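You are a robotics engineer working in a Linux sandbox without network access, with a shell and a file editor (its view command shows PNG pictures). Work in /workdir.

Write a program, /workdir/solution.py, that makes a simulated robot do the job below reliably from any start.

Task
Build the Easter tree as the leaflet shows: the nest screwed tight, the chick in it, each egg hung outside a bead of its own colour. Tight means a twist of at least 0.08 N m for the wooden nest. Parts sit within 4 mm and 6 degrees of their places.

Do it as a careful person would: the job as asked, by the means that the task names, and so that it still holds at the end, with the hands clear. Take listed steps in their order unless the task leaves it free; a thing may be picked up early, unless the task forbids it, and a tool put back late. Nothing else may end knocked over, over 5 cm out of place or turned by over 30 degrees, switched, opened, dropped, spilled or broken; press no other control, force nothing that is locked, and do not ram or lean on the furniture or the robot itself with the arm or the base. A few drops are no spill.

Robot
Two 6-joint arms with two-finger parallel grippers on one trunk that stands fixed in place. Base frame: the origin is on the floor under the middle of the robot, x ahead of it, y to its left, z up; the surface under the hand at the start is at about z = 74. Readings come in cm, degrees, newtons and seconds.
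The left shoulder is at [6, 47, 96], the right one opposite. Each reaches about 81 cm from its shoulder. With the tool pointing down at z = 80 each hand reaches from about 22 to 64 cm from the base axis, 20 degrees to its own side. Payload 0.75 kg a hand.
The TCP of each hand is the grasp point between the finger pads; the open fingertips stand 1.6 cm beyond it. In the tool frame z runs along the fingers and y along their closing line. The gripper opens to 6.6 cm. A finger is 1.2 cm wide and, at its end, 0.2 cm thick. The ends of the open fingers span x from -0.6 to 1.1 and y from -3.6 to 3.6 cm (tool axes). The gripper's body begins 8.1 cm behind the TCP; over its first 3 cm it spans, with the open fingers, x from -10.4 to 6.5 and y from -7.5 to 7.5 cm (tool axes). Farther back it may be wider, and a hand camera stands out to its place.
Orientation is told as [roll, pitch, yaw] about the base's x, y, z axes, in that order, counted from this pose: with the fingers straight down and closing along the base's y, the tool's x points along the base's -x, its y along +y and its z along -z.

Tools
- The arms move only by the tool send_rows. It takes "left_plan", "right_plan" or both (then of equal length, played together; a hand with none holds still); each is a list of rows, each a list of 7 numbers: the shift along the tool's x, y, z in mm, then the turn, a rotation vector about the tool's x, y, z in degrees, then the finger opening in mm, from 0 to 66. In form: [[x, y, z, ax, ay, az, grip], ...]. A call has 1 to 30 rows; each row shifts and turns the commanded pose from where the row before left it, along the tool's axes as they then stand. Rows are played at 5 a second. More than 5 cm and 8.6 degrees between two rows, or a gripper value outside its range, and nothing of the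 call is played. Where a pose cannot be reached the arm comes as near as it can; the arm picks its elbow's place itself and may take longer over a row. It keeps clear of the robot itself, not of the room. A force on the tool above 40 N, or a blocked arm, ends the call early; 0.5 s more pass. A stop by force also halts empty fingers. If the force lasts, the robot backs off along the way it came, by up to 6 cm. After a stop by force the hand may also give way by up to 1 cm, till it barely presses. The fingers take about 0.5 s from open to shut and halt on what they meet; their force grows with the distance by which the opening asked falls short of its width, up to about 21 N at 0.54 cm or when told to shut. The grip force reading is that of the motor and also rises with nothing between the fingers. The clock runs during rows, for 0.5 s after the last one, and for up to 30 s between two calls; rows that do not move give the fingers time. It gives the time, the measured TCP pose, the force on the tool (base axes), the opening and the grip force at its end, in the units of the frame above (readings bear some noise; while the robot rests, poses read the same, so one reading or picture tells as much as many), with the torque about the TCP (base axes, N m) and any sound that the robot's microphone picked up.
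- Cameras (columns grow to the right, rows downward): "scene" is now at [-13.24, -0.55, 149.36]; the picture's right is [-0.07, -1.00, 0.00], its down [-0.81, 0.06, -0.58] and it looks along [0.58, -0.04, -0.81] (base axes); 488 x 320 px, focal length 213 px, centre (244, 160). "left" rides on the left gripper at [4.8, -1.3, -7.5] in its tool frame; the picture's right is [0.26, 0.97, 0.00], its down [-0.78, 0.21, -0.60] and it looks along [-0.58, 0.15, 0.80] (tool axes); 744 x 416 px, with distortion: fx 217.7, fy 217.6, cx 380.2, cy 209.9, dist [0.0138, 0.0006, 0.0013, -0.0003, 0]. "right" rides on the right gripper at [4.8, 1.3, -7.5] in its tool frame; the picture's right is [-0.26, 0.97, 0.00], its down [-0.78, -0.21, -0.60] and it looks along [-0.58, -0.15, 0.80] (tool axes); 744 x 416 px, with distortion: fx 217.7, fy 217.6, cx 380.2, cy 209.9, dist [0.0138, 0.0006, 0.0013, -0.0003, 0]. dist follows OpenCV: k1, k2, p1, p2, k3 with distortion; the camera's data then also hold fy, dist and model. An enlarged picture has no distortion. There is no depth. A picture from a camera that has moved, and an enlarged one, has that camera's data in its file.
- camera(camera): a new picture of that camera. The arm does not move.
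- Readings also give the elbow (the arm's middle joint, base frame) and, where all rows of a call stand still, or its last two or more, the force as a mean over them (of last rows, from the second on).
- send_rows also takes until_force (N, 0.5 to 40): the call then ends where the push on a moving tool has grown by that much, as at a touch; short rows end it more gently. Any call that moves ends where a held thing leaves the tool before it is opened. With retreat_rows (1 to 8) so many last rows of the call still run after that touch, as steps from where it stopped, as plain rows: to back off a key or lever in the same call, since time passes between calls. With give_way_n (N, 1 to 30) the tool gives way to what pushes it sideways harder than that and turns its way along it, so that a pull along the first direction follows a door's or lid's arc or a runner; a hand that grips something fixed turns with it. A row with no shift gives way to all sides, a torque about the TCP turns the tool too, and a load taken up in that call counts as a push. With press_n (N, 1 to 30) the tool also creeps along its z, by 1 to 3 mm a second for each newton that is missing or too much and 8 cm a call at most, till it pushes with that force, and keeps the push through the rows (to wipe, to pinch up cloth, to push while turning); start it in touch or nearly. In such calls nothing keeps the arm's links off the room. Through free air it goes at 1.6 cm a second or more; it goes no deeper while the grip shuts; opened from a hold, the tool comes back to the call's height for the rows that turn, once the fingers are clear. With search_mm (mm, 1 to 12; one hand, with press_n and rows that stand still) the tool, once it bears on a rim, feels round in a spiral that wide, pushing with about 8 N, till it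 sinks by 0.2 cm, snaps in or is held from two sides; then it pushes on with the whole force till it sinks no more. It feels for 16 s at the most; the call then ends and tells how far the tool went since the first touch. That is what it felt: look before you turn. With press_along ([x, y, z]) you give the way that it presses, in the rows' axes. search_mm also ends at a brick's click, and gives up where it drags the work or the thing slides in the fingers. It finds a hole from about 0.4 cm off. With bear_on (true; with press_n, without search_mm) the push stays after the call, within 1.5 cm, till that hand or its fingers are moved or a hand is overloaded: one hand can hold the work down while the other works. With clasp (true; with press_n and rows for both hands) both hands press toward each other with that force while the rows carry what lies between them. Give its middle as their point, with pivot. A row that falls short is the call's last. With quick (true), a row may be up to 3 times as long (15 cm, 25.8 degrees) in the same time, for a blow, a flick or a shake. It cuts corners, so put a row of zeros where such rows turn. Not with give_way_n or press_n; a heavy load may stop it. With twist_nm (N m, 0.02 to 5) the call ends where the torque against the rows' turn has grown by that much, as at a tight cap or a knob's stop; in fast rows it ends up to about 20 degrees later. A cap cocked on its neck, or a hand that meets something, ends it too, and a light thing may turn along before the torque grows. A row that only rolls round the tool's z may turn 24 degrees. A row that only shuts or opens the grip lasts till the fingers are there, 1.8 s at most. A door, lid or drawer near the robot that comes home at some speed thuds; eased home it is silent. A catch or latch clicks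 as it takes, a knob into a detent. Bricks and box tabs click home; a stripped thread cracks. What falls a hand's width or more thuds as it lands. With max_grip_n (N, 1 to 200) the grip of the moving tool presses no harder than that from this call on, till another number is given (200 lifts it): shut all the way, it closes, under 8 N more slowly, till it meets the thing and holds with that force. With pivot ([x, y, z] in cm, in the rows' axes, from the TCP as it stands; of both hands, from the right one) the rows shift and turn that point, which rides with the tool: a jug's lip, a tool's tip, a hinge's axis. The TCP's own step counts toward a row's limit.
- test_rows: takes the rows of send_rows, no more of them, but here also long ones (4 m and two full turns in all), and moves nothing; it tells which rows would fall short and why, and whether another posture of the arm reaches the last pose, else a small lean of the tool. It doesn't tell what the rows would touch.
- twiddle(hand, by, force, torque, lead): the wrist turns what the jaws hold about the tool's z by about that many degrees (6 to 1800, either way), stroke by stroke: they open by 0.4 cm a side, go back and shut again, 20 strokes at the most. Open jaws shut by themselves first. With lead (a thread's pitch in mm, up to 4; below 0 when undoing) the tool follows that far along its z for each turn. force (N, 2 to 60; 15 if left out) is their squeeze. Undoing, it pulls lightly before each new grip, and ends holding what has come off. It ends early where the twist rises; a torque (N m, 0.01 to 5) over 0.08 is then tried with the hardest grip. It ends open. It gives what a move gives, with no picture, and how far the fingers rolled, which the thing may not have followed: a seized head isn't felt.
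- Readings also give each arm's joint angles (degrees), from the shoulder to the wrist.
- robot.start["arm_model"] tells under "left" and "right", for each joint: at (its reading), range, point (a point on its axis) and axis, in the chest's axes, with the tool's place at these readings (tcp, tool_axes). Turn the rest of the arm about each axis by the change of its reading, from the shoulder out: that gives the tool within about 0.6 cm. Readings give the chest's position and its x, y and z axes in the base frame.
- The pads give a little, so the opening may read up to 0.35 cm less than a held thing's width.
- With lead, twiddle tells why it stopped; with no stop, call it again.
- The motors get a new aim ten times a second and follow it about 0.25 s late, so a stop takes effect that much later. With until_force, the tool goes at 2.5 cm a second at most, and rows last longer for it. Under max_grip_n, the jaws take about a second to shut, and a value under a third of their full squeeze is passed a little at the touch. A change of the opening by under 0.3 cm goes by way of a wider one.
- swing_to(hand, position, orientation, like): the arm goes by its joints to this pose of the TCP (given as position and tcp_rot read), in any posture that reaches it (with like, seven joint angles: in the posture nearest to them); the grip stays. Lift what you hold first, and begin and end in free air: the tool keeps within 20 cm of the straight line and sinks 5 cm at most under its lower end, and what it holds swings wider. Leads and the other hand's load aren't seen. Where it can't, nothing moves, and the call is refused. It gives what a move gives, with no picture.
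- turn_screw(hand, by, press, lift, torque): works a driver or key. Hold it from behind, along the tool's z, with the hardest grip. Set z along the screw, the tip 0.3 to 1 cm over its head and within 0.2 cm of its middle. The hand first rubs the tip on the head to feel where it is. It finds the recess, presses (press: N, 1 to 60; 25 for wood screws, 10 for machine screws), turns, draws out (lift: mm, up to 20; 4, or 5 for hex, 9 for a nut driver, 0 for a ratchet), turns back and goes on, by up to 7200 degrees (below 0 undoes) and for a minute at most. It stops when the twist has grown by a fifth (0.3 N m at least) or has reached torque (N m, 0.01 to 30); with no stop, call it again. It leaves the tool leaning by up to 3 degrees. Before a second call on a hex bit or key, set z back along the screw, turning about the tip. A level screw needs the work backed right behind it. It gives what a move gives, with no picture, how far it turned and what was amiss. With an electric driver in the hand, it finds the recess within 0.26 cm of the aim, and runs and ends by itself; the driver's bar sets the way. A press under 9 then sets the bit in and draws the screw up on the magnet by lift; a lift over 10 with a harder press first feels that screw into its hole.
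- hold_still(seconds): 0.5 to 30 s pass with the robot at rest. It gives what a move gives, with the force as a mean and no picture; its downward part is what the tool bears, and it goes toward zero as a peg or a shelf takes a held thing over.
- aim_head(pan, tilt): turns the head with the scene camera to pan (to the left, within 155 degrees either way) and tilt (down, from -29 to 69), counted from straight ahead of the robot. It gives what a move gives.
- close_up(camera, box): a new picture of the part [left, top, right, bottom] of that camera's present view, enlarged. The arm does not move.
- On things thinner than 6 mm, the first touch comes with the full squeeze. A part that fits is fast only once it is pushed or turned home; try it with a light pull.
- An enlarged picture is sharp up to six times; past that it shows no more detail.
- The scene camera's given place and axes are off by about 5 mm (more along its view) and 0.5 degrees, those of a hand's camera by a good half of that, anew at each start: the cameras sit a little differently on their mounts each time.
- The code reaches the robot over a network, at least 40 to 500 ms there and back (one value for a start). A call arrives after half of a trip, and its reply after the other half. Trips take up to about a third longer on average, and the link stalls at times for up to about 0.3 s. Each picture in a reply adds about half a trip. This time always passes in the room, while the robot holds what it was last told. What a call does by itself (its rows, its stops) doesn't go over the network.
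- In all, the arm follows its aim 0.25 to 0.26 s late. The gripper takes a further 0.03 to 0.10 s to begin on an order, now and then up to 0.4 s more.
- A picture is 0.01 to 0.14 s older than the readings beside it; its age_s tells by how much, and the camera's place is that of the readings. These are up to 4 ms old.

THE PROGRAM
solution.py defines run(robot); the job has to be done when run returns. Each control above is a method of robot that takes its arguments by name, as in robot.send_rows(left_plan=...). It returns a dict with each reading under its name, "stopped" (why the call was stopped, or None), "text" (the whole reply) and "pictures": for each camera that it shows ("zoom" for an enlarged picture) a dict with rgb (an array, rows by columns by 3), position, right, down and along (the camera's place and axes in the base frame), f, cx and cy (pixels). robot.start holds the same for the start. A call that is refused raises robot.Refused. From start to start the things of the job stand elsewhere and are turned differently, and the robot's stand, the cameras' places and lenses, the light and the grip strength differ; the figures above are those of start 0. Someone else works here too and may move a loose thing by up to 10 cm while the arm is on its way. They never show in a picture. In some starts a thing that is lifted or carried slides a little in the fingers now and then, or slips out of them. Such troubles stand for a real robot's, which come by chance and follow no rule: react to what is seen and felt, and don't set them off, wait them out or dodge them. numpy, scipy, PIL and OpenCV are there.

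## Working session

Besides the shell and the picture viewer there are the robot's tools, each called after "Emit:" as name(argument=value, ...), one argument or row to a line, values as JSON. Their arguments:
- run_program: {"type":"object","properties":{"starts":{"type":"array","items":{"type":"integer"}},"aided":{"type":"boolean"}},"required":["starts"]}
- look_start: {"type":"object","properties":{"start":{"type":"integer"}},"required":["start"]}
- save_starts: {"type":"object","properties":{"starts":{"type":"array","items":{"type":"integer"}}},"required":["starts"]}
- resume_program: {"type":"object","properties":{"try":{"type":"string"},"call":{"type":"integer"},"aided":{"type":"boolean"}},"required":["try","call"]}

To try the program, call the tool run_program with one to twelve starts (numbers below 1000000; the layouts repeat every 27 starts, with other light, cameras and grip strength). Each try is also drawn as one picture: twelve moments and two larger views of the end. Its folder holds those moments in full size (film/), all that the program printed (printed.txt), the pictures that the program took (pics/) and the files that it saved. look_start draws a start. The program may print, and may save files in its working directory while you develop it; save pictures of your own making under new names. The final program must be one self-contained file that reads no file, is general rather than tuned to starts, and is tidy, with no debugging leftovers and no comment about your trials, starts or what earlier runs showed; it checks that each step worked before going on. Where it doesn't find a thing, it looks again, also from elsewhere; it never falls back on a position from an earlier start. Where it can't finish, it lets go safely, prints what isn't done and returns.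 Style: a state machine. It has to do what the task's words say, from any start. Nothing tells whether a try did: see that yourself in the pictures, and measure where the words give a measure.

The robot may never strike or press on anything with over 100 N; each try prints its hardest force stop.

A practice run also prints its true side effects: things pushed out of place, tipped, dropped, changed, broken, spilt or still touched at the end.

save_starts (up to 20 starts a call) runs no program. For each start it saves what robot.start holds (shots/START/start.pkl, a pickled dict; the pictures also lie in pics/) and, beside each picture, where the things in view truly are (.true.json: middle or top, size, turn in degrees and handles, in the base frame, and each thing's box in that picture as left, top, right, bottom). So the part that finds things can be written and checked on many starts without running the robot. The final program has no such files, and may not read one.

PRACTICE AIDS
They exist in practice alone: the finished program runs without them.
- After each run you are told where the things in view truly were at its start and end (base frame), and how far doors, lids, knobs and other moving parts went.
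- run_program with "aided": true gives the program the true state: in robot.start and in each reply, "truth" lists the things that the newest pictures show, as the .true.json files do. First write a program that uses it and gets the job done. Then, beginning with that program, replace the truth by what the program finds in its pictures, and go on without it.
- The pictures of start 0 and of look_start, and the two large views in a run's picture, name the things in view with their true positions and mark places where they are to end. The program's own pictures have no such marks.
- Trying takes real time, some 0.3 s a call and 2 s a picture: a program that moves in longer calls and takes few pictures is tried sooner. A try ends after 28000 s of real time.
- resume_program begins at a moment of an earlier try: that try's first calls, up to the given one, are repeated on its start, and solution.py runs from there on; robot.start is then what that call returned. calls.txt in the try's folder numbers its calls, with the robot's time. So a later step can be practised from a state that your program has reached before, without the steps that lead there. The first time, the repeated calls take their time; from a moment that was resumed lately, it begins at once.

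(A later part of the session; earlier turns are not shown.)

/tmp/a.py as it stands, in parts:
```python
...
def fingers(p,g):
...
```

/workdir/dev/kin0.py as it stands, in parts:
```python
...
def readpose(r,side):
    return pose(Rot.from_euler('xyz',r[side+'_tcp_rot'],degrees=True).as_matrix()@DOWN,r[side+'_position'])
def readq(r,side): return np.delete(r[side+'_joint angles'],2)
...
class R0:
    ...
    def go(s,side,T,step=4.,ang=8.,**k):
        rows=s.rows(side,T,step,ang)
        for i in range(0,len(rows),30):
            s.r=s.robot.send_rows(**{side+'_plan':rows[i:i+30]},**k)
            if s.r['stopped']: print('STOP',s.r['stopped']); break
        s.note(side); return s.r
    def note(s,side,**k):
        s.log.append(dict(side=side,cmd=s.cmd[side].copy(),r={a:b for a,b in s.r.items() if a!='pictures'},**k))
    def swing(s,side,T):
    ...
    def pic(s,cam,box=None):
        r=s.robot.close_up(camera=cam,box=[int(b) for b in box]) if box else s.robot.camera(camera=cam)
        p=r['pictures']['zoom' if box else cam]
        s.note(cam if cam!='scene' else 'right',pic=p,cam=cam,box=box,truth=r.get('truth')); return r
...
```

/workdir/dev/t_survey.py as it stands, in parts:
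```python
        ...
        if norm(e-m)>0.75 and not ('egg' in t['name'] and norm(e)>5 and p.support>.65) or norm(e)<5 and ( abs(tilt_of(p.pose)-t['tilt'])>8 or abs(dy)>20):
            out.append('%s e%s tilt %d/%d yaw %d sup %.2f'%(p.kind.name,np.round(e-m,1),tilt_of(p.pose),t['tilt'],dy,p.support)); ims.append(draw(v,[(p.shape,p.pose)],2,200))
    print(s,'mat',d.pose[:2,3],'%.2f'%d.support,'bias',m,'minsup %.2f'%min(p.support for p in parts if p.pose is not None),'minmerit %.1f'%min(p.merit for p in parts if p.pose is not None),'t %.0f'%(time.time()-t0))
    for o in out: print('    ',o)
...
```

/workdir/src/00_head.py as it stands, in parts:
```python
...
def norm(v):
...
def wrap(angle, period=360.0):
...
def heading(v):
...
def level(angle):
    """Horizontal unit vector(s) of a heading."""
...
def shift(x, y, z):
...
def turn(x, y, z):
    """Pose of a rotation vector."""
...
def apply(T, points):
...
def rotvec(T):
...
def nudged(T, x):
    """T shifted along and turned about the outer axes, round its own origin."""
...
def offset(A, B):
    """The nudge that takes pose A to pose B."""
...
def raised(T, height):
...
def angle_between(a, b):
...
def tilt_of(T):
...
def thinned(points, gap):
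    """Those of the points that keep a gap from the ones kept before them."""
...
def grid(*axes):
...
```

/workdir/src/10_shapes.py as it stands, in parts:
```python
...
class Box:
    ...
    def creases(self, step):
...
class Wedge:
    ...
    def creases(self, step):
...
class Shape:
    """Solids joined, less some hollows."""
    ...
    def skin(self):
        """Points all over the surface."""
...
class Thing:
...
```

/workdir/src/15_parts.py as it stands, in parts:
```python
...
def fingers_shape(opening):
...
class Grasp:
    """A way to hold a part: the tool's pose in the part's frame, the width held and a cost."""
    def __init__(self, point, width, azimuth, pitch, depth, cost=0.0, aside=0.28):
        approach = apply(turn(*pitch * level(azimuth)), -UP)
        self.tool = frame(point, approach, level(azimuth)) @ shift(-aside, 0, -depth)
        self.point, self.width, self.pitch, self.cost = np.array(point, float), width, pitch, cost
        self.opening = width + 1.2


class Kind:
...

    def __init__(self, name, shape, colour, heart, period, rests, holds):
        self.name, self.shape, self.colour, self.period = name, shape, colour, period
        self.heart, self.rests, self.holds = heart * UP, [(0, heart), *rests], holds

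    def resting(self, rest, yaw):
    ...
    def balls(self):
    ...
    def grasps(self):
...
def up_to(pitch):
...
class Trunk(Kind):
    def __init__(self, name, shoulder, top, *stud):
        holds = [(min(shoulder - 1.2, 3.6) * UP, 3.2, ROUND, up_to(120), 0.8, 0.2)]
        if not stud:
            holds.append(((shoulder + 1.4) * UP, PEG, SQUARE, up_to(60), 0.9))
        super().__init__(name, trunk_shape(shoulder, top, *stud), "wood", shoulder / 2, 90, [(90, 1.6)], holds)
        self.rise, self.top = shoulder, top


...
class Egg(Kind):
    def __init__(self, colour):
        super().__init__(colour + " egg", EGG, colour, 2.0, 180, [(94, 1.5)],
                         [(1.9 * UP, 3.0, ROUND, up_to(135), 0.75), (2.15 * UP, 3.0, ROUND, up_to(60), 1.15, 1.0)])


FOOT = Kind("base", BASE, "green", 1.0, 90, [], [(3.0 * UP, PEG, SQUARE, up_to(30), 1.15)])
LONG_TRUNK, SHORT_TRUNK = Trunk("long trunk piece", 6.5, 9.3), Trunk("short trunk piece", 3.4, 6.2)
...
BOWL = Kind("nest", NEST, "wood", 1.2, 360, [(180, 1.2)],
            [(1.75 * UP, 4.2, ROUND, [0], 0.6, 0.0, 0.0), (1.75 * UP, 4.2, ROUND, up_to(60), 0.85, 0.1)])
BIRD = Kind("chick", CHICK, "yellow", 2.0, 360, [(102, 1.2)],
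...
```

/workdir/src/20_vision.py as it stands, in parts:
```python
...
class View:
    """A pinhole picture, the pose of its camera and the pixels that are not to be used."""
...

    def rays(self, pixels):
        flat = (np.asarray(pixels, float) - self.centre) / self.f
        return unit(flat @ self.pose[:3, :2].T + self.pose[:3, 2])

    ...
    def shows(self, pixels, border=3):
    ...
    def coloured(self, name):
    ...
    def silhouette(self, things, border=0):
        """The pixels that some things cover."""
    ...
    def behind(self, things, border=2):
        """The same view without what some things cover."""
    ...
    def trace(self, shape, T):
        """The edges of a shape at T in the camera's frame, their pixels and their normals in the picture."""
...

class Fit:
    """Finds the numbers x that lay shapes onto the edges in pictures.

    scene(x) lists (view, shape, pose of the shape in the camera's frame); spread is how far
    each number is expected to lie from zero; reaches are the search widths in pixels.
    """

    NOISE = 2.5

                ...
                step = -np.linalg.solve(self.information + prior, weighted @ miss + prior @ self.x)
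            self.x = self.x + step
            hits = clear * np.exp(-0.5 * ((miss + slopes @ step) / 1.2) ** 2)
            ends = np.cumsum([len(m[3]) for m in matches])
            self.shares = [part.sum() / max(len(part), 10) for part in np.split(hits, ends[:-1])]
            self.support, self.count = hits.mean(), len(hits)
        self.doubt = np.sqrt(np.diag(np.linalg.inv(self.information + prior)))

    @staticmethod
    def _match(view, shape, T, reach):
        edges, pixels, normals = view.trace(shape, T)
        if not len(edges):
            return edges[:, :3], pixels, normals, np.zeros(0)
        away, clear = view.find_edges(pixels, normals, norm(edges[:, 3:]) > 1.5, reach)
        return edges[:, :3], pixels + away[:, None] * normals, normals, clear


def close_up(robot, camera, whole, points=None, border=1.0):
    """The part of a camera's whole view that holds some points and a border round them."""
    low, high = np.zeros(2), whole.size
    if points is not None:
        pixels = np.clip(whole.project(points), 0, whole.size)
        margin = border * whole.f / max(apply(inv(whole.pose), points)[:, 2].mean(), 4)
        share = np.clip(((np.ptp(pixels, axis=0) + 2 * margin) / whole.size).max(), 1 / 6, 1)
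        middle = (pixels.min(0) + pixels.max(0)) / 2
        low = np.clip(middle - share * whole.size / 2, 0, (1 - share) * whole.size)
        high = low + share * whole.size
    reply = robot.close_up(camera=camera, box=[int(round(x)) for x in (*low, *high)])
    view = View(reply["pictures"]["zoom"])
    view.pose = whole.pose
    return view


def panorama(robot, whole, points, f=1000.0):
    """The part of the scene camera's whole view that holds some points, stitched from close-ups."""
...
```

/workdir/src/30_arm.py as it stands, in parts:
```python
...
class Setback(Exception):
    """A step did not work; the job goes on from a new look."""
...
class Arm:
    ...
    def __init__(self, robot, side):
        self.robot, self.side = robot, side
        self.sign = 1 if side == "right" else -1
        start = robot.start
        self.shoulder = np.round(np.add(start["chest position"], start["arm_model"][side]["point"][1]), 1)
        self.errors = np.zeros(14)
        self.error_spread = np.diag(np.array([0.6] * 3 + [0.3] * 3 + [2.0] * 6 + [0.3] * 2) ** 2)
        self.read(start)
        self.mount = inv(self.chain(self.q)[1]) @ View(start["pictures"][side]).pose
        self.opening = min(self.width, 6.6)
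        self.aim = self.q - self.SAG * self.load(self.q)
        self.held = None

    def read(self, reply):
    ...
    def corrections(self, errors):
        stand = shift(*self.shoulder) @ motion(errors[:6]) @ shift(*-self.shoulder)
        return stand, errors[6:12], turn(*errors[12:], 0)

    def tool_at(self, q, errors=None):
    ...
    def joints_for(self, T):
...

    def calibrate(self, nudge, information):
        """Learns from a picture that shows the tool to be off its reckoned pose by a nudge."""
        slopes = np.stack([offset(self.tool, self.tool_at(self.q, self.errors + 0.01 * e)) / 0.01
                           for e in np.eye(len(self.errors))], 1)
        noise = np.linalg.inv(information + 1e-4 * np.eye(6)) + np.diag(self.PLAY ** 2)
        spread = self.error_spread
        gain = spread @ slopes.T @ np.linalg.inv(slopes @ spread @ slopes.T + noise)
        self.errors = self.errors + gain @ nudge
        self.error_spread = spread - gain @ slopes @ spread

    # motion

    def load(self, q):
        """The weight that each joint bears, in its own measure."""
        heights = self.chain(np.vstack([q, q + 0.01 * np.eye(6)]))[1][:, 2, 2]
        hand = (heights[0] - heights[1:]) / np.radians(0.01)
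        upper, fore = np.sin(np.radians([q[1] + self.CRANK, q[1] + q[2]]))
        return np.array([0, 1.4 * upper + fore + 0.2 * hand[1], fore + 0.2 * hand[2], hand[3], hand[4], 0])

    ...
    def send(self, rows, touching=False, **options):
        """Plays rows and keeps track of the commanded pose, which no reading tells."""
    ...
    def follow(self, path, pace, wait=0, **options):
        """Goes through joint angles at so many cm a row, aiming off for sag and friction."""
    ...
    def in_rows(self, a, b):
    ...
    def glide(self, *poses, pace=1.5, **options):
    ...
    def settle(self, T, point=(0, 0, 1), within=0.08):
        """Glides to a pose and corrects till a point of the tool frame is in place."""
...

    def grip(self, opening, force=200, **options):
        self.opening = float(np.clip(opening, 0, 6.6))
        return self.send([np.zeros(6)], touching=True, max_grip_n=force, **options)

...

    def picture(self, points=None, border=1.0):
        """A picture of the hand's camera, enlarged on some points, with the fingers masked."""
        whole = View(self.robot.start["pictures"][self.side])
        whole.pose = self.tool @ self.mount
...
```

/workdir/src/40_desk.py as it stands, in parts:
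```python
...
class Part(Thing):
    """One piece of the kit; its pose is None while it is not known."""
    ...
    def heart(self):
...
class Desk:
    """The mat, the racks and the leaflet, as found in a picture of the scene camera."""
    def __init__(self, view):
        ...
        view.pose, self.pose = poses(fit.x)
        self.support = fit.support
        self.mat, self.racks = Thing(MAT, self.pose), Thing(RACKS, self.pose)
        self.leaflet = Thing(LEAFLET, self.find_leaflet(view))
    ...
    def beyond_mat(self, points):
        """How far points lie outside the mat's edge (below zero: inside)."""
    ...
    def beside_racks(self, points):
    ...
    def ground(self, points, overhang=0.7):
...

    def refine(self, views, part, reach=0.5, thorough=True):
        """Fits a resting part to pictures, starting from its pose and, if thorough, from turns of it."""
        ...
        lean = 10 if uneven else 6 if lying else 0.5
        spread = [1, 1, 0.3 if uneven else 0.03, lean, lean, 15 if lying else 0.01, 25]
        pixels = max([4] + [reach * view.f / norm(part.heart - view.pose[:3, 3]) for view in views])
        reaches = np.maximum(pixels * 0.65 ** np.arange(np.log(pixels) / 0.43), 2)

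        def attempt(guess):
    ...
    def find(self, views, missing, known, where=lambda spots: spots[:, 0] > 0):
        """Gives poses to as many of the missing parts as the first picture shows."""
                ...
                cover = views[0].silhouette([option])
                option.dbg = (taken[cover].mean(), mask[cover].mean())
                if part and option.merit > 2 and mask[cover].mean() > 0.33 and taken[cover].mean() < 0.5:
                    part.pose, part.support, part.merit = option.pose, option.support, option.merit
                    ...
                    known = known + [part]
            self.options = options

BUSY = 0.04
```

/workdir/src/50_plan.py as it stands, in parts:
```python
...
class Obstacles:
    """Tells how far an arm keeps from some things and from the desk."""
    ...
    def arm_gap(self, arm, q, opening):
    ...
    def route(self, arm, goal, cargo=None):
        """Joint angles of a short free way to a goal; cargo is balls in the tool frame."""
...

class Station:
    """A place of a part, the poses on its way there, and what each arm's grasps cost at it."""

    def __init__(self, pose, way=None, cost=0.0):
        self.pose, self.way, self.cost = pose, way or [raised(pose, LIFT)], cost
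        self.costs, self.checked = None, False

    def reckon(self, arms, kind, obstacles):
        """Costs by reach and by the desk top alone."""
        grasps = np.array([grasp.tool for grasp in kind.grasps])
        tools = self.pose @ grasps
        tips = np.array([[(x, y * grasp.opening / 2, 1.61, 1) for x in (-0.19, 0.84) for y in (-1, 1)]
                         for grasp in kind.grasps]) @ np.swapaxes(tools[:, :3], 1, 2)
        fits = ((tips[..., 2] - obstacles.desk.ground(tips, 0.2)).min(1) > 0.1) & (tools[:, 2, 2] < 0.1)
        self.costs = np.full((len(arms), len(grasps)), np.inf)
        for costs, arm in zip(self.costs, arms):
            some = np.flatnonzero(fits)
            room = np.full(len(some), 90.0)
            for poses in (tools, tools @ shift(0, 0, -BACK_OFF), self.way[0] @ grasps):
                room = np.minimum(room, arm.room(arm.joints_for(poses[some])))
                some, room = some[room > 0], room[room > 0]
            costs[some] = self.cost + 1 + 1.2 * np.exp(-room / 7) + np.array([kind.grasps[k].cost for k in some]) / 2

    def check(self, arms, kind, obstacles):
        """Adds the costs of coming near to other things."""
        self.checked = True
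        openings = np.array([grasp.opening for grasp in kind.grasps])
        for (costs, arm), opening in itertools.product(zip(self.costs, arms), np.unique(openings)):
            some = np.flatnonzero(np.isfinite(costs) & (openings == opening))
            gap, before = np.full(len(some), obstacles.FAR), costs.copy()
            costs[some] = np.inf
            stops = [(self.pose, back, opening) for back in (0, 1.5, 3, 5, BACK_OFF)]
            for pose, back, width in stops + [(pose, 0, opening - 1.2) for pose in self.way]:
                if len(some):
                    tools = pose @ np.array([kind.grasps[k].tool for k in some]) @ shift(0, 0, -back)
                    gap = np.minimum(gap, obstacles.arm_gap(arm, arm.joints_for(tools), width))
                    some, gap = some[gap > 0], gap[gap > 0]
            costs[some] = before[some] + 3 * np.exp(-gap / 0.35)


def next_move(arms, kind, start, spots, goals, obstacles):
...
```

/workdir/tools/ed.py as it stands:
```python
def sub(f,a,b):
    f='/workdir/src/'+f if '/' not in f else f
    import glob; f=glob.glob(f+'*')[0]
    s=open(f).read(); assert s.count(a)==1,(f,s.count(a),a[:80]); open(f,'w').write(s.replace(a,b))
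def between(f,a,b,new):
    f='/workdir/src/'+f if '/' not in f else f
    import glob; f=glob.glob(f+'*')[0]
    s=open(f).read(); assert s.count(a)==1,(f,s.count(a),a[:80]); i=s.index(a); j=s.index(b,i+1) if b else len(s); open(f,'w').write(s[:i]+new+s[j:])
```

```bash
cd /workdir && python3 - <<'EOF'
exec(open('/workdir/tools/ed.py').read())
between('50','class Station:',None,'''class Station:
    """A place for a part, the poses on its way there, and what each arm's grasps cost at it."""

    def __init__(self, pose, way=None, cost=0.0, action="set down", liking=None):
        self.pose, self.way, self.cost = pose, way or [raised(pose, LIFT)], cost
        self.action, self.liking = action, liking or (lambda arm, grasp, tool: 0)
        self.costs, self.checked = None, False

    def reckon(self, arms, grasps, desk):
        """Costs by reach and by the desk top alone."""
        holds = np.array([grasp.tool for grasp in grasps])
        tools = self.pose @ holds
        tips = np.tile(grid((-0.19, 0.84), (-0.5, 0.5), [1.61], [1]), (len(grasps), 1, 1))
        tips[..., 1] *= [[grasp.opening] for grasp in grasps]
        tips = tips @ np.swapaxes(tools[:, :3], 1, 2)
        fits = ((tips[..., 2] - desk.ground(tips, 0.2)).min(1) > -0.1) & (tools[:, 2, 2] < 0.1)
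        self.costs, self.checked = np.full((len(arms), len(grasps)), np.inf), False
        for costs, arm in zip(self.costs, arms):
            some = np.flatnonzero(fits)
            room = np.full(len(some), 90.0)
            for poses in (tools, tools @ shift(0, 0, -BACK_OFF), self.way[0] @ holds):
                room = np.minimum(room, arm.room(arm.joints_for(poses[some])))
                some, room = some[room > 0], room[room > 0]
            costs[some] = self.cost + 1 + 1.2 * np.exp(-room / 7)
            costs[some] += [grasps[k].cost / 2 + self.liking(arm, grasps[k], tools[k]) for k in some]

    def check(self, arms, grasps, obstacles):
        """Adds the costs of coming near to other things."""
        self.checked = True
        holds, openings = np.array([grasp.tool for grasp in grasps]), np.array([grasp.opening for grasp in grasps])
        for (costs, arm), opening in itertools.product(zip(self.costs, arms), np.unique(openings)):
            some = np.flatnonzero(np.isfinite(costs) & (openings == opening))
            gap, before = np.full(len(some), obstacles.FAR), costs.copy()
            costs[some] = np.inf
            stops = [(self.pose, back, opening) for back in (0, 1.5, 3, 5, BACK_OFF)]
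            for pose, back, width in stops + [(pose, 0, opening - 1.2) for pose in self.way]:
                if len(some):
                    q = arm.joints_for(pose @ holds[some] @ shift(0, 0, -back))
                    gap = np.minimum(gap, obstacles.arm_gap(arm, q, width))
                    some, gap = some[gap > 0], gap[gap > 0]
            costs[some] = before[some] + 3 * np.exp(-gap / 0.3)


def next_move(arms, grasps, start, spots, goals, obstacles):
    """The first of the cheapest moves from the start to a goal, by way of spots where need be:
    the arm, the grasp and the station to go to. None if there is no such chain."""
    stations = goals + spots
    for station in [start] + stations:
        station.reckon(arms, grasps, obstacles.desk)
    start.check(arms, grasps, obstacles)
    while stations:
        costs = np.array([station.costs.ravel() for station in stations])
        ahead = np.r_[np.zeros(len(goals)), np.full(len(spots), np.inf)]
        for _ in range(4):
            ahead[len(goals):] = (costs + (costs + ahead[:, None]).min(0)).min(1)[len(goals):]
        held = costs + ahead[:, None]
        chain, here = [], start
        while here not in goals:
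            totals = here.costs.ravel() + held.min(0)
            if np.isinf(totals.min()) or len(chain) > 6:
                return None
            here = stations[held[:, totals.argmin()].argmin()]
            arm, grasp = divmod(totals.argmin(), len(grasps))
            chain.append((arms[arm], grasps[grasp], here))
        unchecked = [station for *_, station in chain if not station.checked]
        if not unchecked:
            return chain[0]
        for station in unchecked:
            station.check(arms, grasps, obstacles)
    return None


''')
sub('15','[(1.9 * UP, 3.0, ROUND, up_to(135), 0.75)','[(1.75 * UP, 3.0, ROUND, up_to(135), 0.85)')
sub('30','''        self.errors = np.zeros(14)
''','''        self.errors, self.slack = np.zeros(14), np.eye(4)
''')
sub('30','''        self.held = None
''','''        self.rest = np.array([-20, -38, 114, 0, 104, 0.0])
''')
sub('30','''        return stand, errors[6:12]''','''        return self.slack @ stand, errors[6:12]''')
between('30','    def calibrate','    # motion','''    def calibrate(self, seen, information):
        """Learns from a picture that shows where the tool truly is."""
        self.slack = np.eye(4)
        slopes = np.stack([offset(self.tool, self.tool_at(self.q, self.errors + 0.01 * e)) / 0.01
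                           for e in np.eye(len(self.errors))], 1)
        noise = np.linalg.inv(information + 1e-4 * np.eye(6)) + np.diag(self.PLAY ** 2)
        spread = self.error_spread
        gain = spread @ slopes.T @ np.linalg.inv(slopes @ spread @ slopes.T + noise)
        self.errors = self.errors + gain @ offset(self.tool, seen)
        self.error_spread = spread - gain @ slopes @ spread
        self.pin(seen)

    def pin(self, seen):
        """Takes the tool to be where it was seen, for the moves nearby."""
        self.slack = seen @ inv(self.tool) @ self.slack

''')
between('30','    def picture',None,'''    def camera(self):
        self.eye.pose = self.tool @ self.mount
        return self.eye

    def body(self):
        elbow, tool = self.chain(self.q)[0], self.tool
        forearm = Shape([Rod(elbow, apply(tool, -self.TOOL * UP), 5)], step=2)
        return [Thing(fingers_shape(self.width), tool), Thing(HAND, tool), Thing(forearm, np.eye(4))]

    def picture(self, points=None, border=1.0):
        """A picture of the hand's camera, enlarged on some points, without the fingers."""
        view = close_up(self.robot, self.side, self.camera(), points, border)
        return view.behind(self.body()[:1], int(view.f / 150) + 2)

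    def calibrate_camera(self):
        """Finds how the camera sits on its mount from where it sees the fingertips."""
        shots = []
        for opening in (6.6, 2.0, 4.2):
            self.grip(opening)
            self.send([np.zeros(6)])
            tips = apply(self.tool, grid([0], (-4.5, 4.5), (-1, 2)))
            shots.append((close_up(self.robot, self.side, self.camera(), tips), fingers_shape(self.width)))
        fit = Fit.best(lambda x: [(*shot, inv(nudged(self.mount, x))) for shot in shots],
                       [0.25, 0.25, 0.35, 0.35, 0.35, 0.35], narrowing(20), 0.65, 6)
        if fit.support < 0.45:
            raise Setback(f"the {self.side} camera does not show the fingers")
        self.mount = nudged(self.mount, fit.x)


''')
sub('30','''        self.mount = inv(self.chain(self.q)[1]) @ View(start["pictures"][side]).pose
''','''        self.eye = View(start["pictures"][side])
        self.mount = inv(self.chain(self.q)[1]) @ self.eye.pose
''')
sub('20','''    @staticmethod
    def _match''','''    @classmethod
    def best(cls, scene, spread, reaches, enough, tries):
        """The best of several fits from scattered starts; ends at one that has enough support."""
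        random = np.random.default_rng(0)
        fits = [cls(scene, spread, reaches)]
        while fits[-1].support < enough and len(fits) < tries:
            fits.append(cls(scene, spread, reaches, random.normal(0, spread)))
        return max(fits, key=lambda fit: (fit.support - 0.2) * fit.count)

    @staticmethod
    def _match''')
sub('20','''class Fit:''','''def narrowing(pixels):
    """Search widths from so many pixels down to two."""
    pixels = max(pixels, 4)
    return np.maximum(pixels * 0.65 ** np.arange(np.log(pixels) / 0.43), 2)


class Fit:''')
sub('20','''1 / 6, 1)
        middle''','''max(1 / 6, sharp), 1)
        middle''')
sub('20','''        margin = border * whole.f / max(apply(inv(whole.pose), points)[:, 2].mean(), 4)
''','''        scale = whole.f / max(apply(inv(whole.pose), points)[:, 2].mean(), 4)
        margin, sharp = border * scale, scale / 45
''')
sub('40','''        pixels = max([4] + [reach * view.f / norm(part.heart - view.pose[:3, 3]) for view in views])
        reaches = np.maximum(pixels * 0.65 ** np.arange(np.log(pixels) / 0.43), 2)
''','''        reaches = narrowing(max(reach * view.scale(part.heart) for view in views))
''')
sub('40','''    def refine(self, views, part, reach=0.5, thorough=True):''','''    def refine(self, views, part, reach=0.5, thorough=True, give=0.03):''')
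sub('40','''0.3 if uneven else 0.03, lean''','''0.3 if uneven else give, lean''')
sub('20','''    def rays(self''','''    def scale(self, point):
        """Pixels to the cm at a point."""
        return self.f / max(apply(inv(self.pose), point)[2], 4)

    def rays(self''')
sub('40','''                option.dbg = (taken[cover].mean(), mask[cover].mean())
''','')
sub('40','''            self.options = options

BUSY = 0.04

''','''

''')
sub('40','> BUSY','> 0.04')
sub('40','''        self.support = fit.support
''','')
sub('dev/t_survey.py',"'%.2f'%d.support,","")
EOF
cat > src/60_tree.py <<'EOF'
# ---------------------------------------------------------------- the tree

LEAFLET_STEPS = [LONG_TRUNK, BRANCHES["pink"], SHORT_TRUNK, BRANCHES["blue"], SHORT_TRUNK, BRANCHES["yellow"],
                 STUDDED_TRUNK, BRANCHES["purple"], BOWL, BIRD] + [egg for egg in EGGS.values() for _ in range(2)]


class Tree:
    """The base and the parts that are on it, in the leaflet's order."""

    def __init__(self):
        self.base = Part(FOOT)
        self.parts = [self.base]

    @property
    def to_do(self):
        return LEAFLET_STEPS[len(self.parts) - 1:]

    def move(self, change):
        for part in self.parts:
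            part.pose = change @ part.pose

    def branch_for(self, egg):
        return next(part for part in self.parts if part.kind is BRANCHES[egg.colour])

    def stations(self, liking):
        """The places where the next part may go."""
        kind, top = self.to_do[0], self.parts[-1]
        if isinstance(kind, Egg):
            return self.hooks(kind, liking)
        seat, yaws, clear = top.pose @ shift(0, 0, top.kind.rise), range(0, 360, 15), 3.0
        if isinstance(kind, Trunk):
            yaws = SQUARE
        elif isinstance(kind, Branch):
            wanted = heading(self.base.pose[:3, 0]) + 45 * (len(self.parts) - 2)
            yaws = [yaw for yaw in SQUARE if abs(wrap(heading(seat[:3, 0]) + yaw - wanted, 180)) < 45]
            clear = top.kind.top - top.kind.rise + 1.6
        action = "screw" if kind is BOWL else "nestle" if kind is BIRD else "seat"
        poses = [seat @ turn(0, 0, yaw) for yaw in yaws]
        return [Station(pose, [raised(pose, clear)], 0, action, liking) for pose in poses]

    def hooks(self, kind, liking):
        """Ways to lead an egg's ring over a free tip of its branch, down to just outside the bead."""
        branch, stations = self.branch_for(kind), []
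        for side in (0, 180):
            end = branch.pose @ turn(0, 0, side) @ shift(branch.kind.half, 0, 0)
            if all(norm(part.heart - end[:3, 3]) > 6 for part in self.parts if part.kind is kind):
                for flip, swing in itertools.product((0, 180), (0, -20, 20)):
                    hanging = turn(swing, 0, 0) @ turn(0, -12, 0) @ turn(0, 0, flip) @ shift(0, 0, -RING_HEIGHT)
                    way = [end @ shift(x, 0, z) @ hanging for x, z in ((1.6, 2.2), (-0.3, 1.85), (-2.1, 0.6))]
                    stations.append(Station(way[-1], way[:-1], abs(swing) / 60, "hang", liking))
        return stations


EOF
cat > src/70_job.py <<'EOF'
# ---------------------------------------------------------------- the job


def nearer(view, thing, others):
    """Those of the others that stand between a camera and a thing."""
    eye = view.pose[:3, 3]
    return [other for other in others if other is not thing and other.kind is not FOOT
            and norm(other.heart - eye) < norm(thing.heart - eye)]


class Job:
    """The state machine: each state is a method that returns the next one."""

    def __init__(self, robot):
        self.robot = robot
        self.arms = self.right, self.left = Arm(robot, "right"), Arm(robot, "left")
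        self.tree, self.loose = Tree(), [Part(kind) for kind in LEAFLET_STEPS]
        self.desk = self.head = self.overview = None
        self.arm = self.part = self.grasp = self.station = None
        self.calibrated, self.site = False, None

    # ------------------------------------------------ knowing where things are

    def known(self, but=None):
        return [part for part in self.tree.parts + self.loose if part.pose is not None and part is not but]

    def obstacles(self, but=None):
        return Obstacles(self.desk, self.known(but))

    def prepare(self):
        for arm in self.arms:
            arm.follow([arm.rest], 4)
            arm.calibrate_camera()
        self.robot.aim_head(pan=-5, tilt=52)
        self.head = View(self.robot.camera(camera="scene")["pictures"]["scene"])
        view = panorama(self.robot, self.head, grid((22, 80), (-78, 50), (TABLE, TABLE + 6)))
        self.desk = Desk(view)
        self.head.pose = view.pose
        return self.survey

    def survey(self):
        for arm in self.arms:
            self.park(arm)
        corners = apply(self.desk.pose, grid((-21, 32), (-58, 54), (0, 6)))
        view = self.overview = panorama(self.robot, self.head, corners)
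        self.track_tree(view)
        for part in self.known():
            if part in self.loose:
                self.track(view, part)
        missing = sorted((part for part in self.loose if part.pose is None), key=lambda part: part.kind.colour == "wood")
        self.desk.find([view], missing, self.known())
        return self.choose if self.calibrated else self.calibrate

    def track_tree(self, view):
        tree = self.tree
        if tree.base.pose is None:
            self.desk.find([view], [tree.base], [])
            if tree.base.pose is None:
                raise Setback("the base is not in view")

        def change(x):
            return nudged(tree.base.pose, np.r_[x[:2], 0, 0, 0, x[2]]) @ inv(tree.base.pose)

        views = [view.behind(nearer(view, part, self.known())) for part in tree.parts]
        fit = Fit.best(lambda x: [(one, part.shape, inv(view.pose) @ change(x) @ part.pose)
                                  for one, part in zip(views, tree.parts)], [0.7, 0.7, 6], narrowing(8), 0.55, 8)
        tree.move(change(fit.x))

    def track(self, view, part):
        """Forgets the pose of a loose part that a picture shows not to be there."""
        free = view.behind(nearer(view, part, self.known()) + [self.desk.leaflet])
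        cover = view.silhouette([part])
        if cover.any() and free.hidden[cover].mean() < 0.5:
            seen = self.desk.refine([free], Part(part.kind, part.pose), thorough=False)
            if seen.support < 0.4 or view.coloured(part.kind.colour)[cover & ~free.hidden].mean() < 0.33:
                part.pose = None
            elif norm(seen.heart - part.heart) > 0.5:
                part.pose = None

    def calibrate(self):
        """Each arm looks at the mat from several sides to learn its errors."""
        obstacles = self.obstacles()
        for arm in self.arms:
            middle = apply(self.desk.pose, (0, -14 * arm.sign + 8 * (arm is self.left), 0))
            bearing, sights = heading(middle - arm.shoulder), 0
            for swing, reach, height, skew, pitch in ((0, 40, 24, 0, 0), (-18, 46, 17, 40, 30), (10, 50, 24, -45, 45),
                                                      (8, 48, 15, 50, -10), (-5, 55, 17, 45, 55), (0, 36, 16, -50, 0)):
                point = np.r_[(arm.shoulder + reach * level(bearing + swing))[:2], MAT_TOP + height]
                q = arm.joints_for(Grasp(point, 0, bearing + swing + skew + 90, -pitch, 0).tool)
                if arm.room(q) > 0 and obstacles.arm_gap(arm, q[None], arm.opening)[0] > 2.4:
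                    self.travel(arm, q)
                    sights += self.orient(arm, 1 + 12 / (1 + sights) ** 2)
            if sights < 2:
                raise Setback(f"the {arm.side} camera does not show the mat")
            self.park(arm)
        self.calibrated = True
        return self.choose

    def orient(self, arm, doubt=1.0):
        """Finds the true pose of a hand from the fixed things that its camera shows."""
        view, tool = arm.picture(), arm.tool
        free = view.behind(self.known(self.tree.base))
        marks = [(free.behind([self.tree.base, self.desk.racks]), self.desk.mat), (free, self.desk.racks)]
        marks += [(free, self.tree.base)] * (self.part is not self.tree.base)

        def scene(x):
            camera = inv(nudged(tool, x) @ arm.mount)
            return [(one, mark.shape, camera @ mark.pose) for one, mark in marks]

        spread = np.repeat([0.25 * doubt ** 0.5, 0.4 * doubt ** 0.85], 3)
        fit = Fit.best(scene, spread, narrowing(7 * doubt ** 0.45), 0.6, int(2 + doubt))
        if fit.support > 0.45 and fit.count > 50:
            arm.calibrate(nudged(tool, fit.x), fit.information)
            return True
        return False

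    # ------------------------------------------------ moving through the air

    def travel(self, arm, q, held=None):
        for other in self.arms:
            if other is not arm:
                self.park(other)
        cargo = None if held is None else np.c_[apply(held, self.part.kind.balls[:, :3]), self.part.kind.balls[:, 3]]
        way = self.obstacles(None if held is None else self.part).route(arm, q, cargo)
        arm.follow(way, 3.5)

    def go(self, arm, tool, held=None):
        arm.slack = np.eye(4)
        self.travel(arm, arm.joints_for(tool), held)

    def park(self, arm):
        if np.abs(arm.q - arm.rest).max() > 5:
            arm.follow(self.obstacles().route(arm, arm.rest), 4)
            arm.slack = np.eye(4)

    # ------------------------------------------------ choosing the next move

    def choose(self):
        base = self.tree.base
        if len(self.tree.parts) == 1 and self.site_cost(base.pose) > 1.0:
            return self.choose_site
        kind = self.tree.to_do[0]
        parts = sorted((part for part in self.known() if part in self.loose and part.kind is kind),
                       key=lambda part: (part is not self.part, norm(part.heart - self.right.shoulder)))
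        if not parts:
            raise Setback(f"the {kind.name} is not in view")
        for part in parts:
            if self.plan(part, self.tree.stations(self.liking), self.spots(part)):
                return self.approach
        raise Setback(f"no way to move the {kind.name}")

    def liking(self, arm, grasp, tool):
        """What a grasp costs at the tree, where both cameras should see the joint."""
        kind = self.tree.to_do[0]
        if arm is not self.right:
            return np.inf
        if kind is BOWL:
            return 0 if norm(grasp.tool[:2, 3]) < 0.25 and tilt_of(tool) > 174 else np.inf
        hiding = max(0.0, 1 - angle_between(tool[:3, 2], tool[:3, 3] - self.head.pose[:3, 3]) / 45)
        if isinstance(kind, Egg):
            return 0.5 * hiding
        lean = np.degrees(np.arcsin(-tool[2, 0]))
        return 1.5 * hiding + abs(lean - (45 if isinstance(kind, Trunk) else 20)) / 40

    def plan(self, part, goals, spots=()):
        move = next_move(self.arms, part.kind.grasps, Station(part.pose), list(spots), goals, self.obstacles(part))
        if move:
            self.part, (self.arm, self.grasp, self.station) = part, move
        return bool(move)

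    def spots(self, part, shun=()):
        """Free places to set a part down: near it, where both arms reach, and near the right arm."""
        desk, kind = self.desk, part.kind
        things = [*self.known(part), *shun, desk.racks, desk.leaflet]
        taken = cKDTree(np.vstack([apply(thing.pose, thing.shape.skin)[:, :2] for thing in things]))
        points = apply(desk.pose, grid(np.arange(-13, 14, 2), np.arange(-35, 36, 2), [0]))
        room = np.minimum(taken.query(points[:, :2])[0], 8)
        chosen = []
        for anchor in (part.heart[:2], (38, 0), (38, -30)):
            order = np.argsort(0.3 * norm(points[:, :2] - anchor) - room)
            chosen += list(thinned(points[order][room[order] > 3.4], 4.5)[:3])
        rests = [kind.resting(kind.rests[0], yaw) for yaw in range(0, 1 if kind is BOWL else kind.period, 30)]
        if tilt_of(part.pose) > 60:
            lying = shift(*-part.heart) @ part.pose
            lying = raised(lying, -apply(lying, kind.shape.skin)[:, 2].min())
            rests += [turn(0, 0, yaw) @ lying for yaw in range(0, 360, 30)]
        poses = [shift(*point) @ rest for point in thinned(np.array(chosen), 3) for rest in rests]
        return [Station(pose, cost=norm(pose[:3, 3] - part.heart) / 150) for pose in poses
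                if taken.query(apply(pose, kind.balls[:, :3])[:, :2])[0].min() > 2
                and desk.beyond_mat(apply(pose, kind.balls[:, :3])).max() < 0]

    def site_cost(self, pose):
        """How unhandy a place of the base is: the right hand has to stand upright over the nest
        and get at every branch, which it does best if none points straight away from it."""
        way = pose[:2, 3] - self.right.shoulder[:2]
        skew = abs(wrap(heading(pose[:3, 0]) - heading(way), 180))
        return max(0, norm(way) - 48.5) ** 2 / 6 + (skew - 51) ** 2 / 70

    def choose_site(self):
        base, desk = self.tree.base, self.desk
        if min(self.site_cost(base.pose @ turn(0, 0, yaw)) for yaw in SQUARE) <= 1.0:
            base.pose = base.pose @ turn(0, 0, 90)
            return self.choose
        others = self.known(base)
        skins = [cKDTree(apply(part.pose, part.shape.skin)[:, :2]) for part in others]
        sites = []
        for step in grid(np.arange(-16, 8), np.arange(-16, 10), [0]):
            pose = min((shift(*step) @ base.pose @ turn(0, 0, yaw) for yaw in range(-45, 135, 3)),
                       key=lambda T: self.site_cost(T) + abs(wrap(offset(base.pose, T)[5], 90)) / 100)
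            track = np.linspace(base.pose[:3, 3], pose[:3, 3], 6)[1:]
            if self.site_cost(pose) < 0.6 and desk.beside_racks(track).min() > 8 and desk.beyond_mat(track).max() < -7.5:
                blocking = [part for part, skin in zip(others, skins) if skin.query(track[:, :2])[0].min() < 7.8]
                sites.append((self.site_cost(pose) + norm(step) / 8 + 2 * len(blocking), pose, track, blocking))
        if not sites:
            raise Setback("there is no room for the tree")
        _, pose, track, blocking = min(sites, key=lambda site: site[0])
        for part in blocking:
            if self.plan(part, self.spots(part, [Thing(BASE, shift(*point)) for point in track])):
                return self.approach
        pose = nudged(base.pose, np.r_[offset(base.pose, pose)[:5], wrap(offset(base.pose, pose)[5], 90)])
        if blocking or not self.plan(base, [Station(pose, action="slide")]):
            raise Setback("no way to draw the base near")
        return self.approach

    # ------------------------------------------------ picking up

    def locate(self, part, reach, thorough=False):
        """Where the hand's camera sees a resting part."""
        points = apply(part.pose, part.shape.skin)
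        view = self.arm.picture(points[norm(points - apply(part.pose, self.grasp.point)) < 8], 1.5)
        view = view.behind(nearer(view, part, self.known()))
        seen = self.desk.refine([view], Part(part.kind, part.pose), reach, False, 0.2)
        if thorough and seen.support < 0.6:
            self.desk.refine([view], seen, reach, True, 0.2)
        spun = offset(np.eye(4), inv(part.pose) @ seen.pose)[5]
        seen.pose = seen.pose @ turn(0, 0, -spun if part.kind is BOWL else wrap(spun, part.kind.period) - spun)
        return seen

    def approach(self):
        arm, part, grasp = self.arm, self.part, self.grasp
        arm.opening = grasp.opening
        self.go(arm, part.pose @ grasp.tool @ shift(0, 0, -BACK_OFF))
        self.orient(arm)
        seen = self.locate(part, 0.7, thorough=True)
        if seen.support < 0.4:
            if part is not self.tree.base:
                part.pose = None
            raise Setback(f"the {part.kind.name} is not where it was")
        change = offset(part.pose @ grasp.tool, seen.pose @ grasp.tool)
        part.pose = seen.pose
        return self.take if norm(change[:3]) < 0.8 and norm(change[3:]) < 9 else self.choose

    def take(self):
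        arm, part, grasp = self.arm, self.part, self.grasp
        arm.glide(part.pose @ grasp.tool @ shift(0, 0, -2.5), wait=1)
        seen = self.locate(part, 0.4)
        if seen.support < 0.3:
            arm.glide(arm.tool @ shift(0, 0, -4))
            raise Setback(f"the {part.kind.name} has moved")
        part.pose = seen.pose
        arm.settle(part.pose @ grasp.tool, within=0.15)
        arm.grip(0)
        if abs(arm.width + 0.1 - grasp.width) > 0.45:
            self.let_go()
            raise Setback(f"the fingers missed the {part.kind.name}")
        if part is self.tree.base:
            return self.slide
        self.held = inv(arm.tool) @ part.pose
        self.held[1, 3] -= apply(self.held, grasp.point)[1]
        arm.glide(raised(arm.tool, LIFT), pace=1.2)
        return self.carry

    def slide(self):
        arm, base = self.arm, self.tree.base
        held = inv(arm.tool) @ base.pose
        for _ in range(2):
            arm.glide(shift(0, 0, base.pose[2, 3] - self.station.pose[2, 3]) @ self.station.pose @ inv(held),
                      pace=0.7, wait=2, touching=True)
        base.pose = arm.tool @ held
        base.pose = shift(*base.pose[:2, 3], MAT_TOP) @ turn(0, 0, heading(base.pose[:3, 0]))
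        self.let_go()
        return self.survey

    def let_go(self):
        arm = self.arm
        arm.relax()
        arm.grip(self.grasp.opening)
        arm.glide(arm.tool @ shift(0, 0, -BACK_OFF), pace=1.5)

    def weigh_up(self):
        """Finds how the part sits in the fingers."""
        arm, part, point = self.arm, self.part, shift(*self.grasp.point)
        if arm.width < self.grasp.width - 0.8:
            raise Setback(f"the {part.kind.name} has slipped out")
        points = apply(self.held, part.shape.skin)
        view = arm.picture(apply(arm.tool, points[norm(points) < 9]), 0.7)

        def held(x):
            return nudged(self.held @ point, x) @ inv(point)

        fit = Fit.best(lambda x: [(view, part.shape, inv(arm.mount) @ held(x))], [0.3, 0.06, 0.3, 4, 8, 4],
                       narrowing(0.4 * view.scale(arm.tool[:3, 3])), 0.55, 10)
        if fit.support > 0.3:
            self.held = held(fit.x)

    def carry(self):
        self.weigh_up()
        self.go(self.arm, self.station.way[0] @ inv(self.held), self.held)
        return {"set down": self.set_down, "seat": self.seat}[self.station.action]

    def set_down(self):
        arm, part = self.arm, self.part
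        part.pose = arm.tool @ self.held
        self.orient(arm)
        self.weigh_up()
        tool = self.station.pose @ inv(self.held)
        arm.glide(raised(tool, 1.2))
        arm.glide(raised(tool, -0.25), pace=0.4, wait=1, touching=True)
        part.pose = self.station.pose
        self.let_go()
        return self.survey

    def seat(self):
        return None


def run(robot):
    job = Job(robot)
    state = job.prepare
    while state:
        state = state()
EOF
python3 - <<'EOF'
exec(open('/workdir/tools/ed.py').read())
sub('30','''    def grip(self''','''    def relax(self):
        """Takes the command back to where the tool is, so that it pushes on nothing."""
        aim = self.q - self.SAG * self.load(self.q)
        rows = [np.r_[10 * part[:3, 3], rotvec(part)] for part in self.in_rows(self.aim, aim)]
        self.aim = aim
        self.send(rows, touching=True)

    def grip(self''')
sub('15','''        self.rise, self.top = shoulder, top''','''        self.rise, self.top = shoulder, self.shape.creases[:, 2].max()''')
sub('15','''    def __init__(self, name, shape, colour, heart, period, rests, holds):
        self.name, self.shape, self.colour, self.period = name, shape, colour, period
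''','''    def __init__(self, name, shape, colour, heart, period, rests, holds, rise=0.0):
        self.name, self.shape, self.colour, self.period, self.rise = name, shape, colour, period, rise
''')
sub('15','up_to(30), 1.15)])','up_to(30), 1.15)], rise=2.0)')
sub('15','0.85, 0.1)])','0.85, 0.1)], rise=1.3)')
EOF
cat > dev/harness.py <<'EOF'
# dev wrapper: counts calls, checkpoints the job at each state, logs, saves overlays of fits
import lib, sys, time, pickle, os, json, traceback, numpy as np, cv2
from lib import *
class Proxy:
    def __init__(s,r,n=0): s.r=r; s.n=n; s.start=r.start; s.Refused=r.Refused; s.t=0; s.last=None
    def __getattr__(s,k):
        f=getattr(s.r,k)
        def g(**a):
            rep=f(**a); s.n+=1; s.t=rep.get('t',s.t); s.last=rep
            if k not in('close_up','camera'):
                extra=[l for l in rep['text'].split('\n') if not l.startswith(('t:','left_','right_','chest','head pan','truth'))]
                if rep['stopped'] or k!='send_rows' or len(a)>2 or any(x in ' '.join(extra) for x in ('sound','heard','short')): log('   <',k,{x:y for x,y in a.items() if 'plan' not in x},rep['stopped'],'|'.join(extra)[:400])
            return rep
        return g
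P=None
def log(*a):
    with open('log.txt','a') as f: print('%d'%P.n,*a,file=f)
lib.log=log
def shared():
    d={k:v for k,v in vars(lib).items() if isinstance(v,(Kind,Shape))}
    for c in BRANCHES: d['B'+c]=BRANCHES[c]; d['E'+c]=EGGS[c]
    for k,v in list(d.items()):
        if isinstance(v,Kind): d[k+'.s']=v.shape
    return d
def light(v): return dict(rgb=v.rgb,f=v.f,cx=v.centre[0]+.5,cy=v.centre[1]+.5,position=v.pose[:3,3],along=v.pose[:3,2],down=v.pose[:3,1])
def dump(o,f):
    ids={id(v):k for k,v in shared().items()}
    class Pk(pickle.Pickler):
        def persistent_id(s,x): return 'robot' if isinstance(x,Proxy) else ids.get(id(x))
        def reducer_override(s,x):
            if isinstance(x,View): d=light(x); d['rgb']=cv2.imencode('.jpg',x.rgb,[1,97])[1]; return unlight,(d,np.packbits(x.hidden))
            return NotImplemented
    with open(f,'wb') as h: Pk(h).dump(o)
def unlight(d,h):
    d['rgb']=cv2.imdecode(d['rgb'],1); v=View(d); v.hidden=np.unpackbits(h)[:v.hidden.size].reshape(v.hidden.shape)>0; return v
def load(f,robot=None):
    d=shared(); d['robot']=robot
    class U(pickle.Unpickler):
        def persistent_load(s,k): return d[k]
    return U(open(f,'rb')).load()
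def overlay(items,name):
    ims={}
    for v,sh,T in items:
        im=ims.setdefault(id(v.rgb),v.rgb[:,:,::-1].copy())
        for u in v.trace(sh,T)[1]: cv2.circle(im,tuple(np.round(u*16).astype(int)),12,(0,0,255),-1,cv2.LINE_AA,4)
    os.makedirs('ov',exist_ok=True); H=max(i.shape[0] for i in ims.values())
    cv2.imwrite('ov/%04d_%s.jpg'%(P.n,name),np.hstack([np.pad(i,((0,H-i.shape[0]),(0,0),(0,0))) for i in ims.values()]))
def patch():
    best=Fit.best.__func__
    def b(cls,scene,*a,**k):
        f=best(cls,scene,*a,**k); who=sys._getframe(1).f_code.co_name
        log('   fit',who,'sup %.2f n %d'%(f.support,f.count),np.round(f.shares,1) if len(f.shares)>1 else '',f.x); overlay(scene(f.x),who); return f
    Fit.best=classmethod(b)
    ref=Desk.refine
    def r(s,views,part,*a,**k):
        p0=part.pose; o=ref(s,views,part,*a,**k); who=sys._getframe(1).f_code.co_name
        if who=='locate' or who=='track' and (o.support<.4 or norm(offset(p0,o.pose)[:3])>.5):
            log('   fit',who,o.kind.name,'sup %.2f'%o.support,offset(p0,o.pose))
            if who=='locate': overlay([(v,o.shape,inv(v.pose)@o.pose) for v in views],who)
        return o
    Desk.refine=r
    fi=Desk.find
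    def f(s,views,missing,*a,**k):
        fi(s,views,missing,*a,**k)
        if missing:
            log('   find','; '.join(p.kind.name+(' NONE' if p.pose is None else ' %s t%d m%.0f'%(np.round(p.heart[:2]),tilt_of(p.pose),p.merit)) for p in missing))
            it=[(v,p.shape,inv(v.pose)@p.pose) for p in missing+[s.mat] if p.pose is not None for v in views]; overlay(it,'find')
    Desk.find=f
def run(robot,resume=None,state=None,until=None,extra=None):
    global P
    P=Proxy(robot); patch()
    if resume:
        P.n=int(resume.split('/')[-1][:4]); import glob
        job,name=load(sorted(glob.glob('/workdir/runs/'+resume.replace('/','/ck/')+'*'))[-1],P); name=state or name
        for a in job.arms:
            if a.side+'_position' in robot.start: a.read(robot.start)
    else: job,name=Job(P),'prepare'
    os.makedirs('ck',exist_ok=True)
    if extra: return extra(job,P)
    st=getattr(job,name); k=0
    while st:
        k+=1; dump((job,st.__name__),'ck/%04d_%03d_%s'%(P.n,k,st.__name__))
        info=''
        if st.__name__=='approach':
            T=job.station.pose@job.grasp.tool; T0=job.part.pose@job.grasp.tool
            info='%s %s at %s t%d w%.1f p%d tool h%d t%d -> %s %s t%d tool h%d t%d'%(job.arm.side,job.part.kind.name,np.round(job.part.heart[:2]),tilt_of(job.part.pose),job.grasp.width,job.grasp.pitch,heading(T0[:3,2]),180-tilt_of(T0),job.station.action,np.round(job.station.pose[:2,3]),tilt_of(job.station.pose),heading(T[:3,2]),180-tilt_of(T))
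        log('%s t=%.0f cpu=%.0f'%(st.__name__.upper(),P.t,time.process_time()),info)
        if until and until(job,st.__name__): break
        try: st=job.step(st) if hasattr(job,'step') else st()
        except Exception: log(traceback.format_exc()); print(traceback.format_exc()[-600:]); break
    log('END built',len(job.tree.parts)-1)
lib.print=lambda *a:(log('!!',*a))
EOF
cat > solution.py <<'EOF'
import os; os.environ['OMP_NUM_THREADS']='1'
import sys; sys.path.insert(0,'/workdir/dev')
import harness
def run(robot): harness.run(robot)
EOF
python3 -c "
import sys; sys.path.insert(0,'dev')
from harness import *
import kin0
class R: start=pickle.load(open('shots/0/start.pkl','rb'))
A=Arm(R,'right'); p=[28,-55,108]; print(A.joints_for(kin0.tool(p,kin0.bearing('right',p),0,0)), A.tool_at(A.rest)[:3,3])
print(Grasp((0,0,0),0,90,-30,0).tool)"
```

```text
[-19.98 -23.53 109.48   0.    94.05   0.  ] [ 20.41 -52.24 110.56]
[[-0.87  0.    0.5   0.24]
 [ 0.    1.   -0.   -0.  ]
 [-0.5  -0.   -0.87  0.14]
 [ 0.    0.    0.    1.  ]]
```

```bash
cd /workdir && sed -i 's/self.rest = np.array(\[-20, -38, 114, 0, 104, 0.0\])/self.rest = np.array([-12, -24, 108, 0, 96, 0.0])/' src/30_arm.py
```

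```text
(no output)
```

Emit:
run_program(
  starts=[0],
  aided=true,
)

```text
start 0: the program crashed; ended at 93 s after 64 calls; force stops 0; side effects: none; picture: runs/015_start0/film.png
truly, at the start (base frame, cm): long trunk piece middle [32.6, -13.4, 79.2], turned -16.0 degrees; longest branch middle [27.7, 3.0, 75.7], turned -90.0 degrees; hanging egg middle [61.1, -58.6, 77.1], turned -33.0 degrees; hanging egg middle [50.6, -55.0, 77.1], turned 101.0 degrees; short trunk piece middle [42.9, 29.2, 77.1], turned -84.0 degrees; long branch middle [27.7, -27.0, 75.7], turned -90.0 degrees; hanging egg middle [45.3, -50.6, 77.7], turned -101.0 degrees; hanging egg middle [39.1, -30.0, 77.7], turned -37.0 degrees; short trunk piece middle [42.1, 2.0, 77.7], turned 161.0 degrees; short branch middle [34.0, 3.0, 75.7], turned -90.0 degrees; hanging egg middle [34.3, -47.3, 77.7], turned 116.0 degrees; hanging egg middle [33.1, -40.8, 77.7], turned -19.0 degrees; studded trunk piece middle [67.2, 25.2, 76.7], turned -97.0 degrees; shortest branch middle [34.0, -27.0, 75.7], turned -90.0 degrees; hanging egg middle [39.9, -49.7, 77.7], turned 36.0 degrees; hanging egg middle [55.3, -38.1, 77.7], turned -160.0 degrees
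truly, at the end (base frame, cm): long trunk piece middle [32.6, -13.4, 79.2], turned -16.0 degrees; longest branch middle [27.7, 3.0, 75.7], turned -90.0 degrees; hanging egg middle [61.1, -58.6, 77.1], turned -33.0 degrees; hanging egg middle [50.6, -55.0, 77.1], turned 101.0 degrees; short trunk piece middle [42.9, 29.2, 77.1], turned -84.0 degrees; long branch middle [27.7, -27.0, 75.7], turned -90.0 degrees; hanging egg middle [45.3, -50.6, 77.7], turned -101.0 degrees; hanging egg middle [39.1, -30.0, 77.7], turned -37.0 degrees; short trunk piece middle [42.1, 2.0, 77.7], turned 161.0 degrees; short branch middle [34.0, 3.0, 75.7], turned -90.0 degrees; hanging egg middle [34.3, -47.3, 77.7], turned 116.0 degrees; hanging egg middle [33.1, -40.8, 77.7], turned -19.0 degrees; studded trunk piece middle [67.2, 25.2, 76.7], turned -97.0 degrees; shortest branch middle [34.0, -27.0, 75.7], turned -90.0 degrees; hanging egg middle [39.9, -49.7, 77.7], turned 36.0 degrees; hanging egg middle [55.3, -38.1, 77.7], turned -160.0 degrees
Traceback (most recent call last):
  File "solution.py", line 4, in run
    def run(robot): harness.run(robot)
                    ~~~~~~~~~~~^^^^^^^
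  File "/workdir/dev/harness.py", line 82, in run
    k+=1; dump((job,st.__name__),'ck/%04d_%03d_%s'%(P.n,k,st.__name__))
          ~~~~^^^^^^^^^^^^^^^^^^^^^^^^^^^^^^^^^^^^^^^^^^^^^^^^^^^^^^^^^
  File "/workdir/dev/harness.py", line 33, in dump
    with open(f,'wb') as h: Pk(h).dump(o)
                            ~~~~~~~~~~^^^
AttributeError: Can't get local object 'Station.__init__.<locals>.<lambda>'
```

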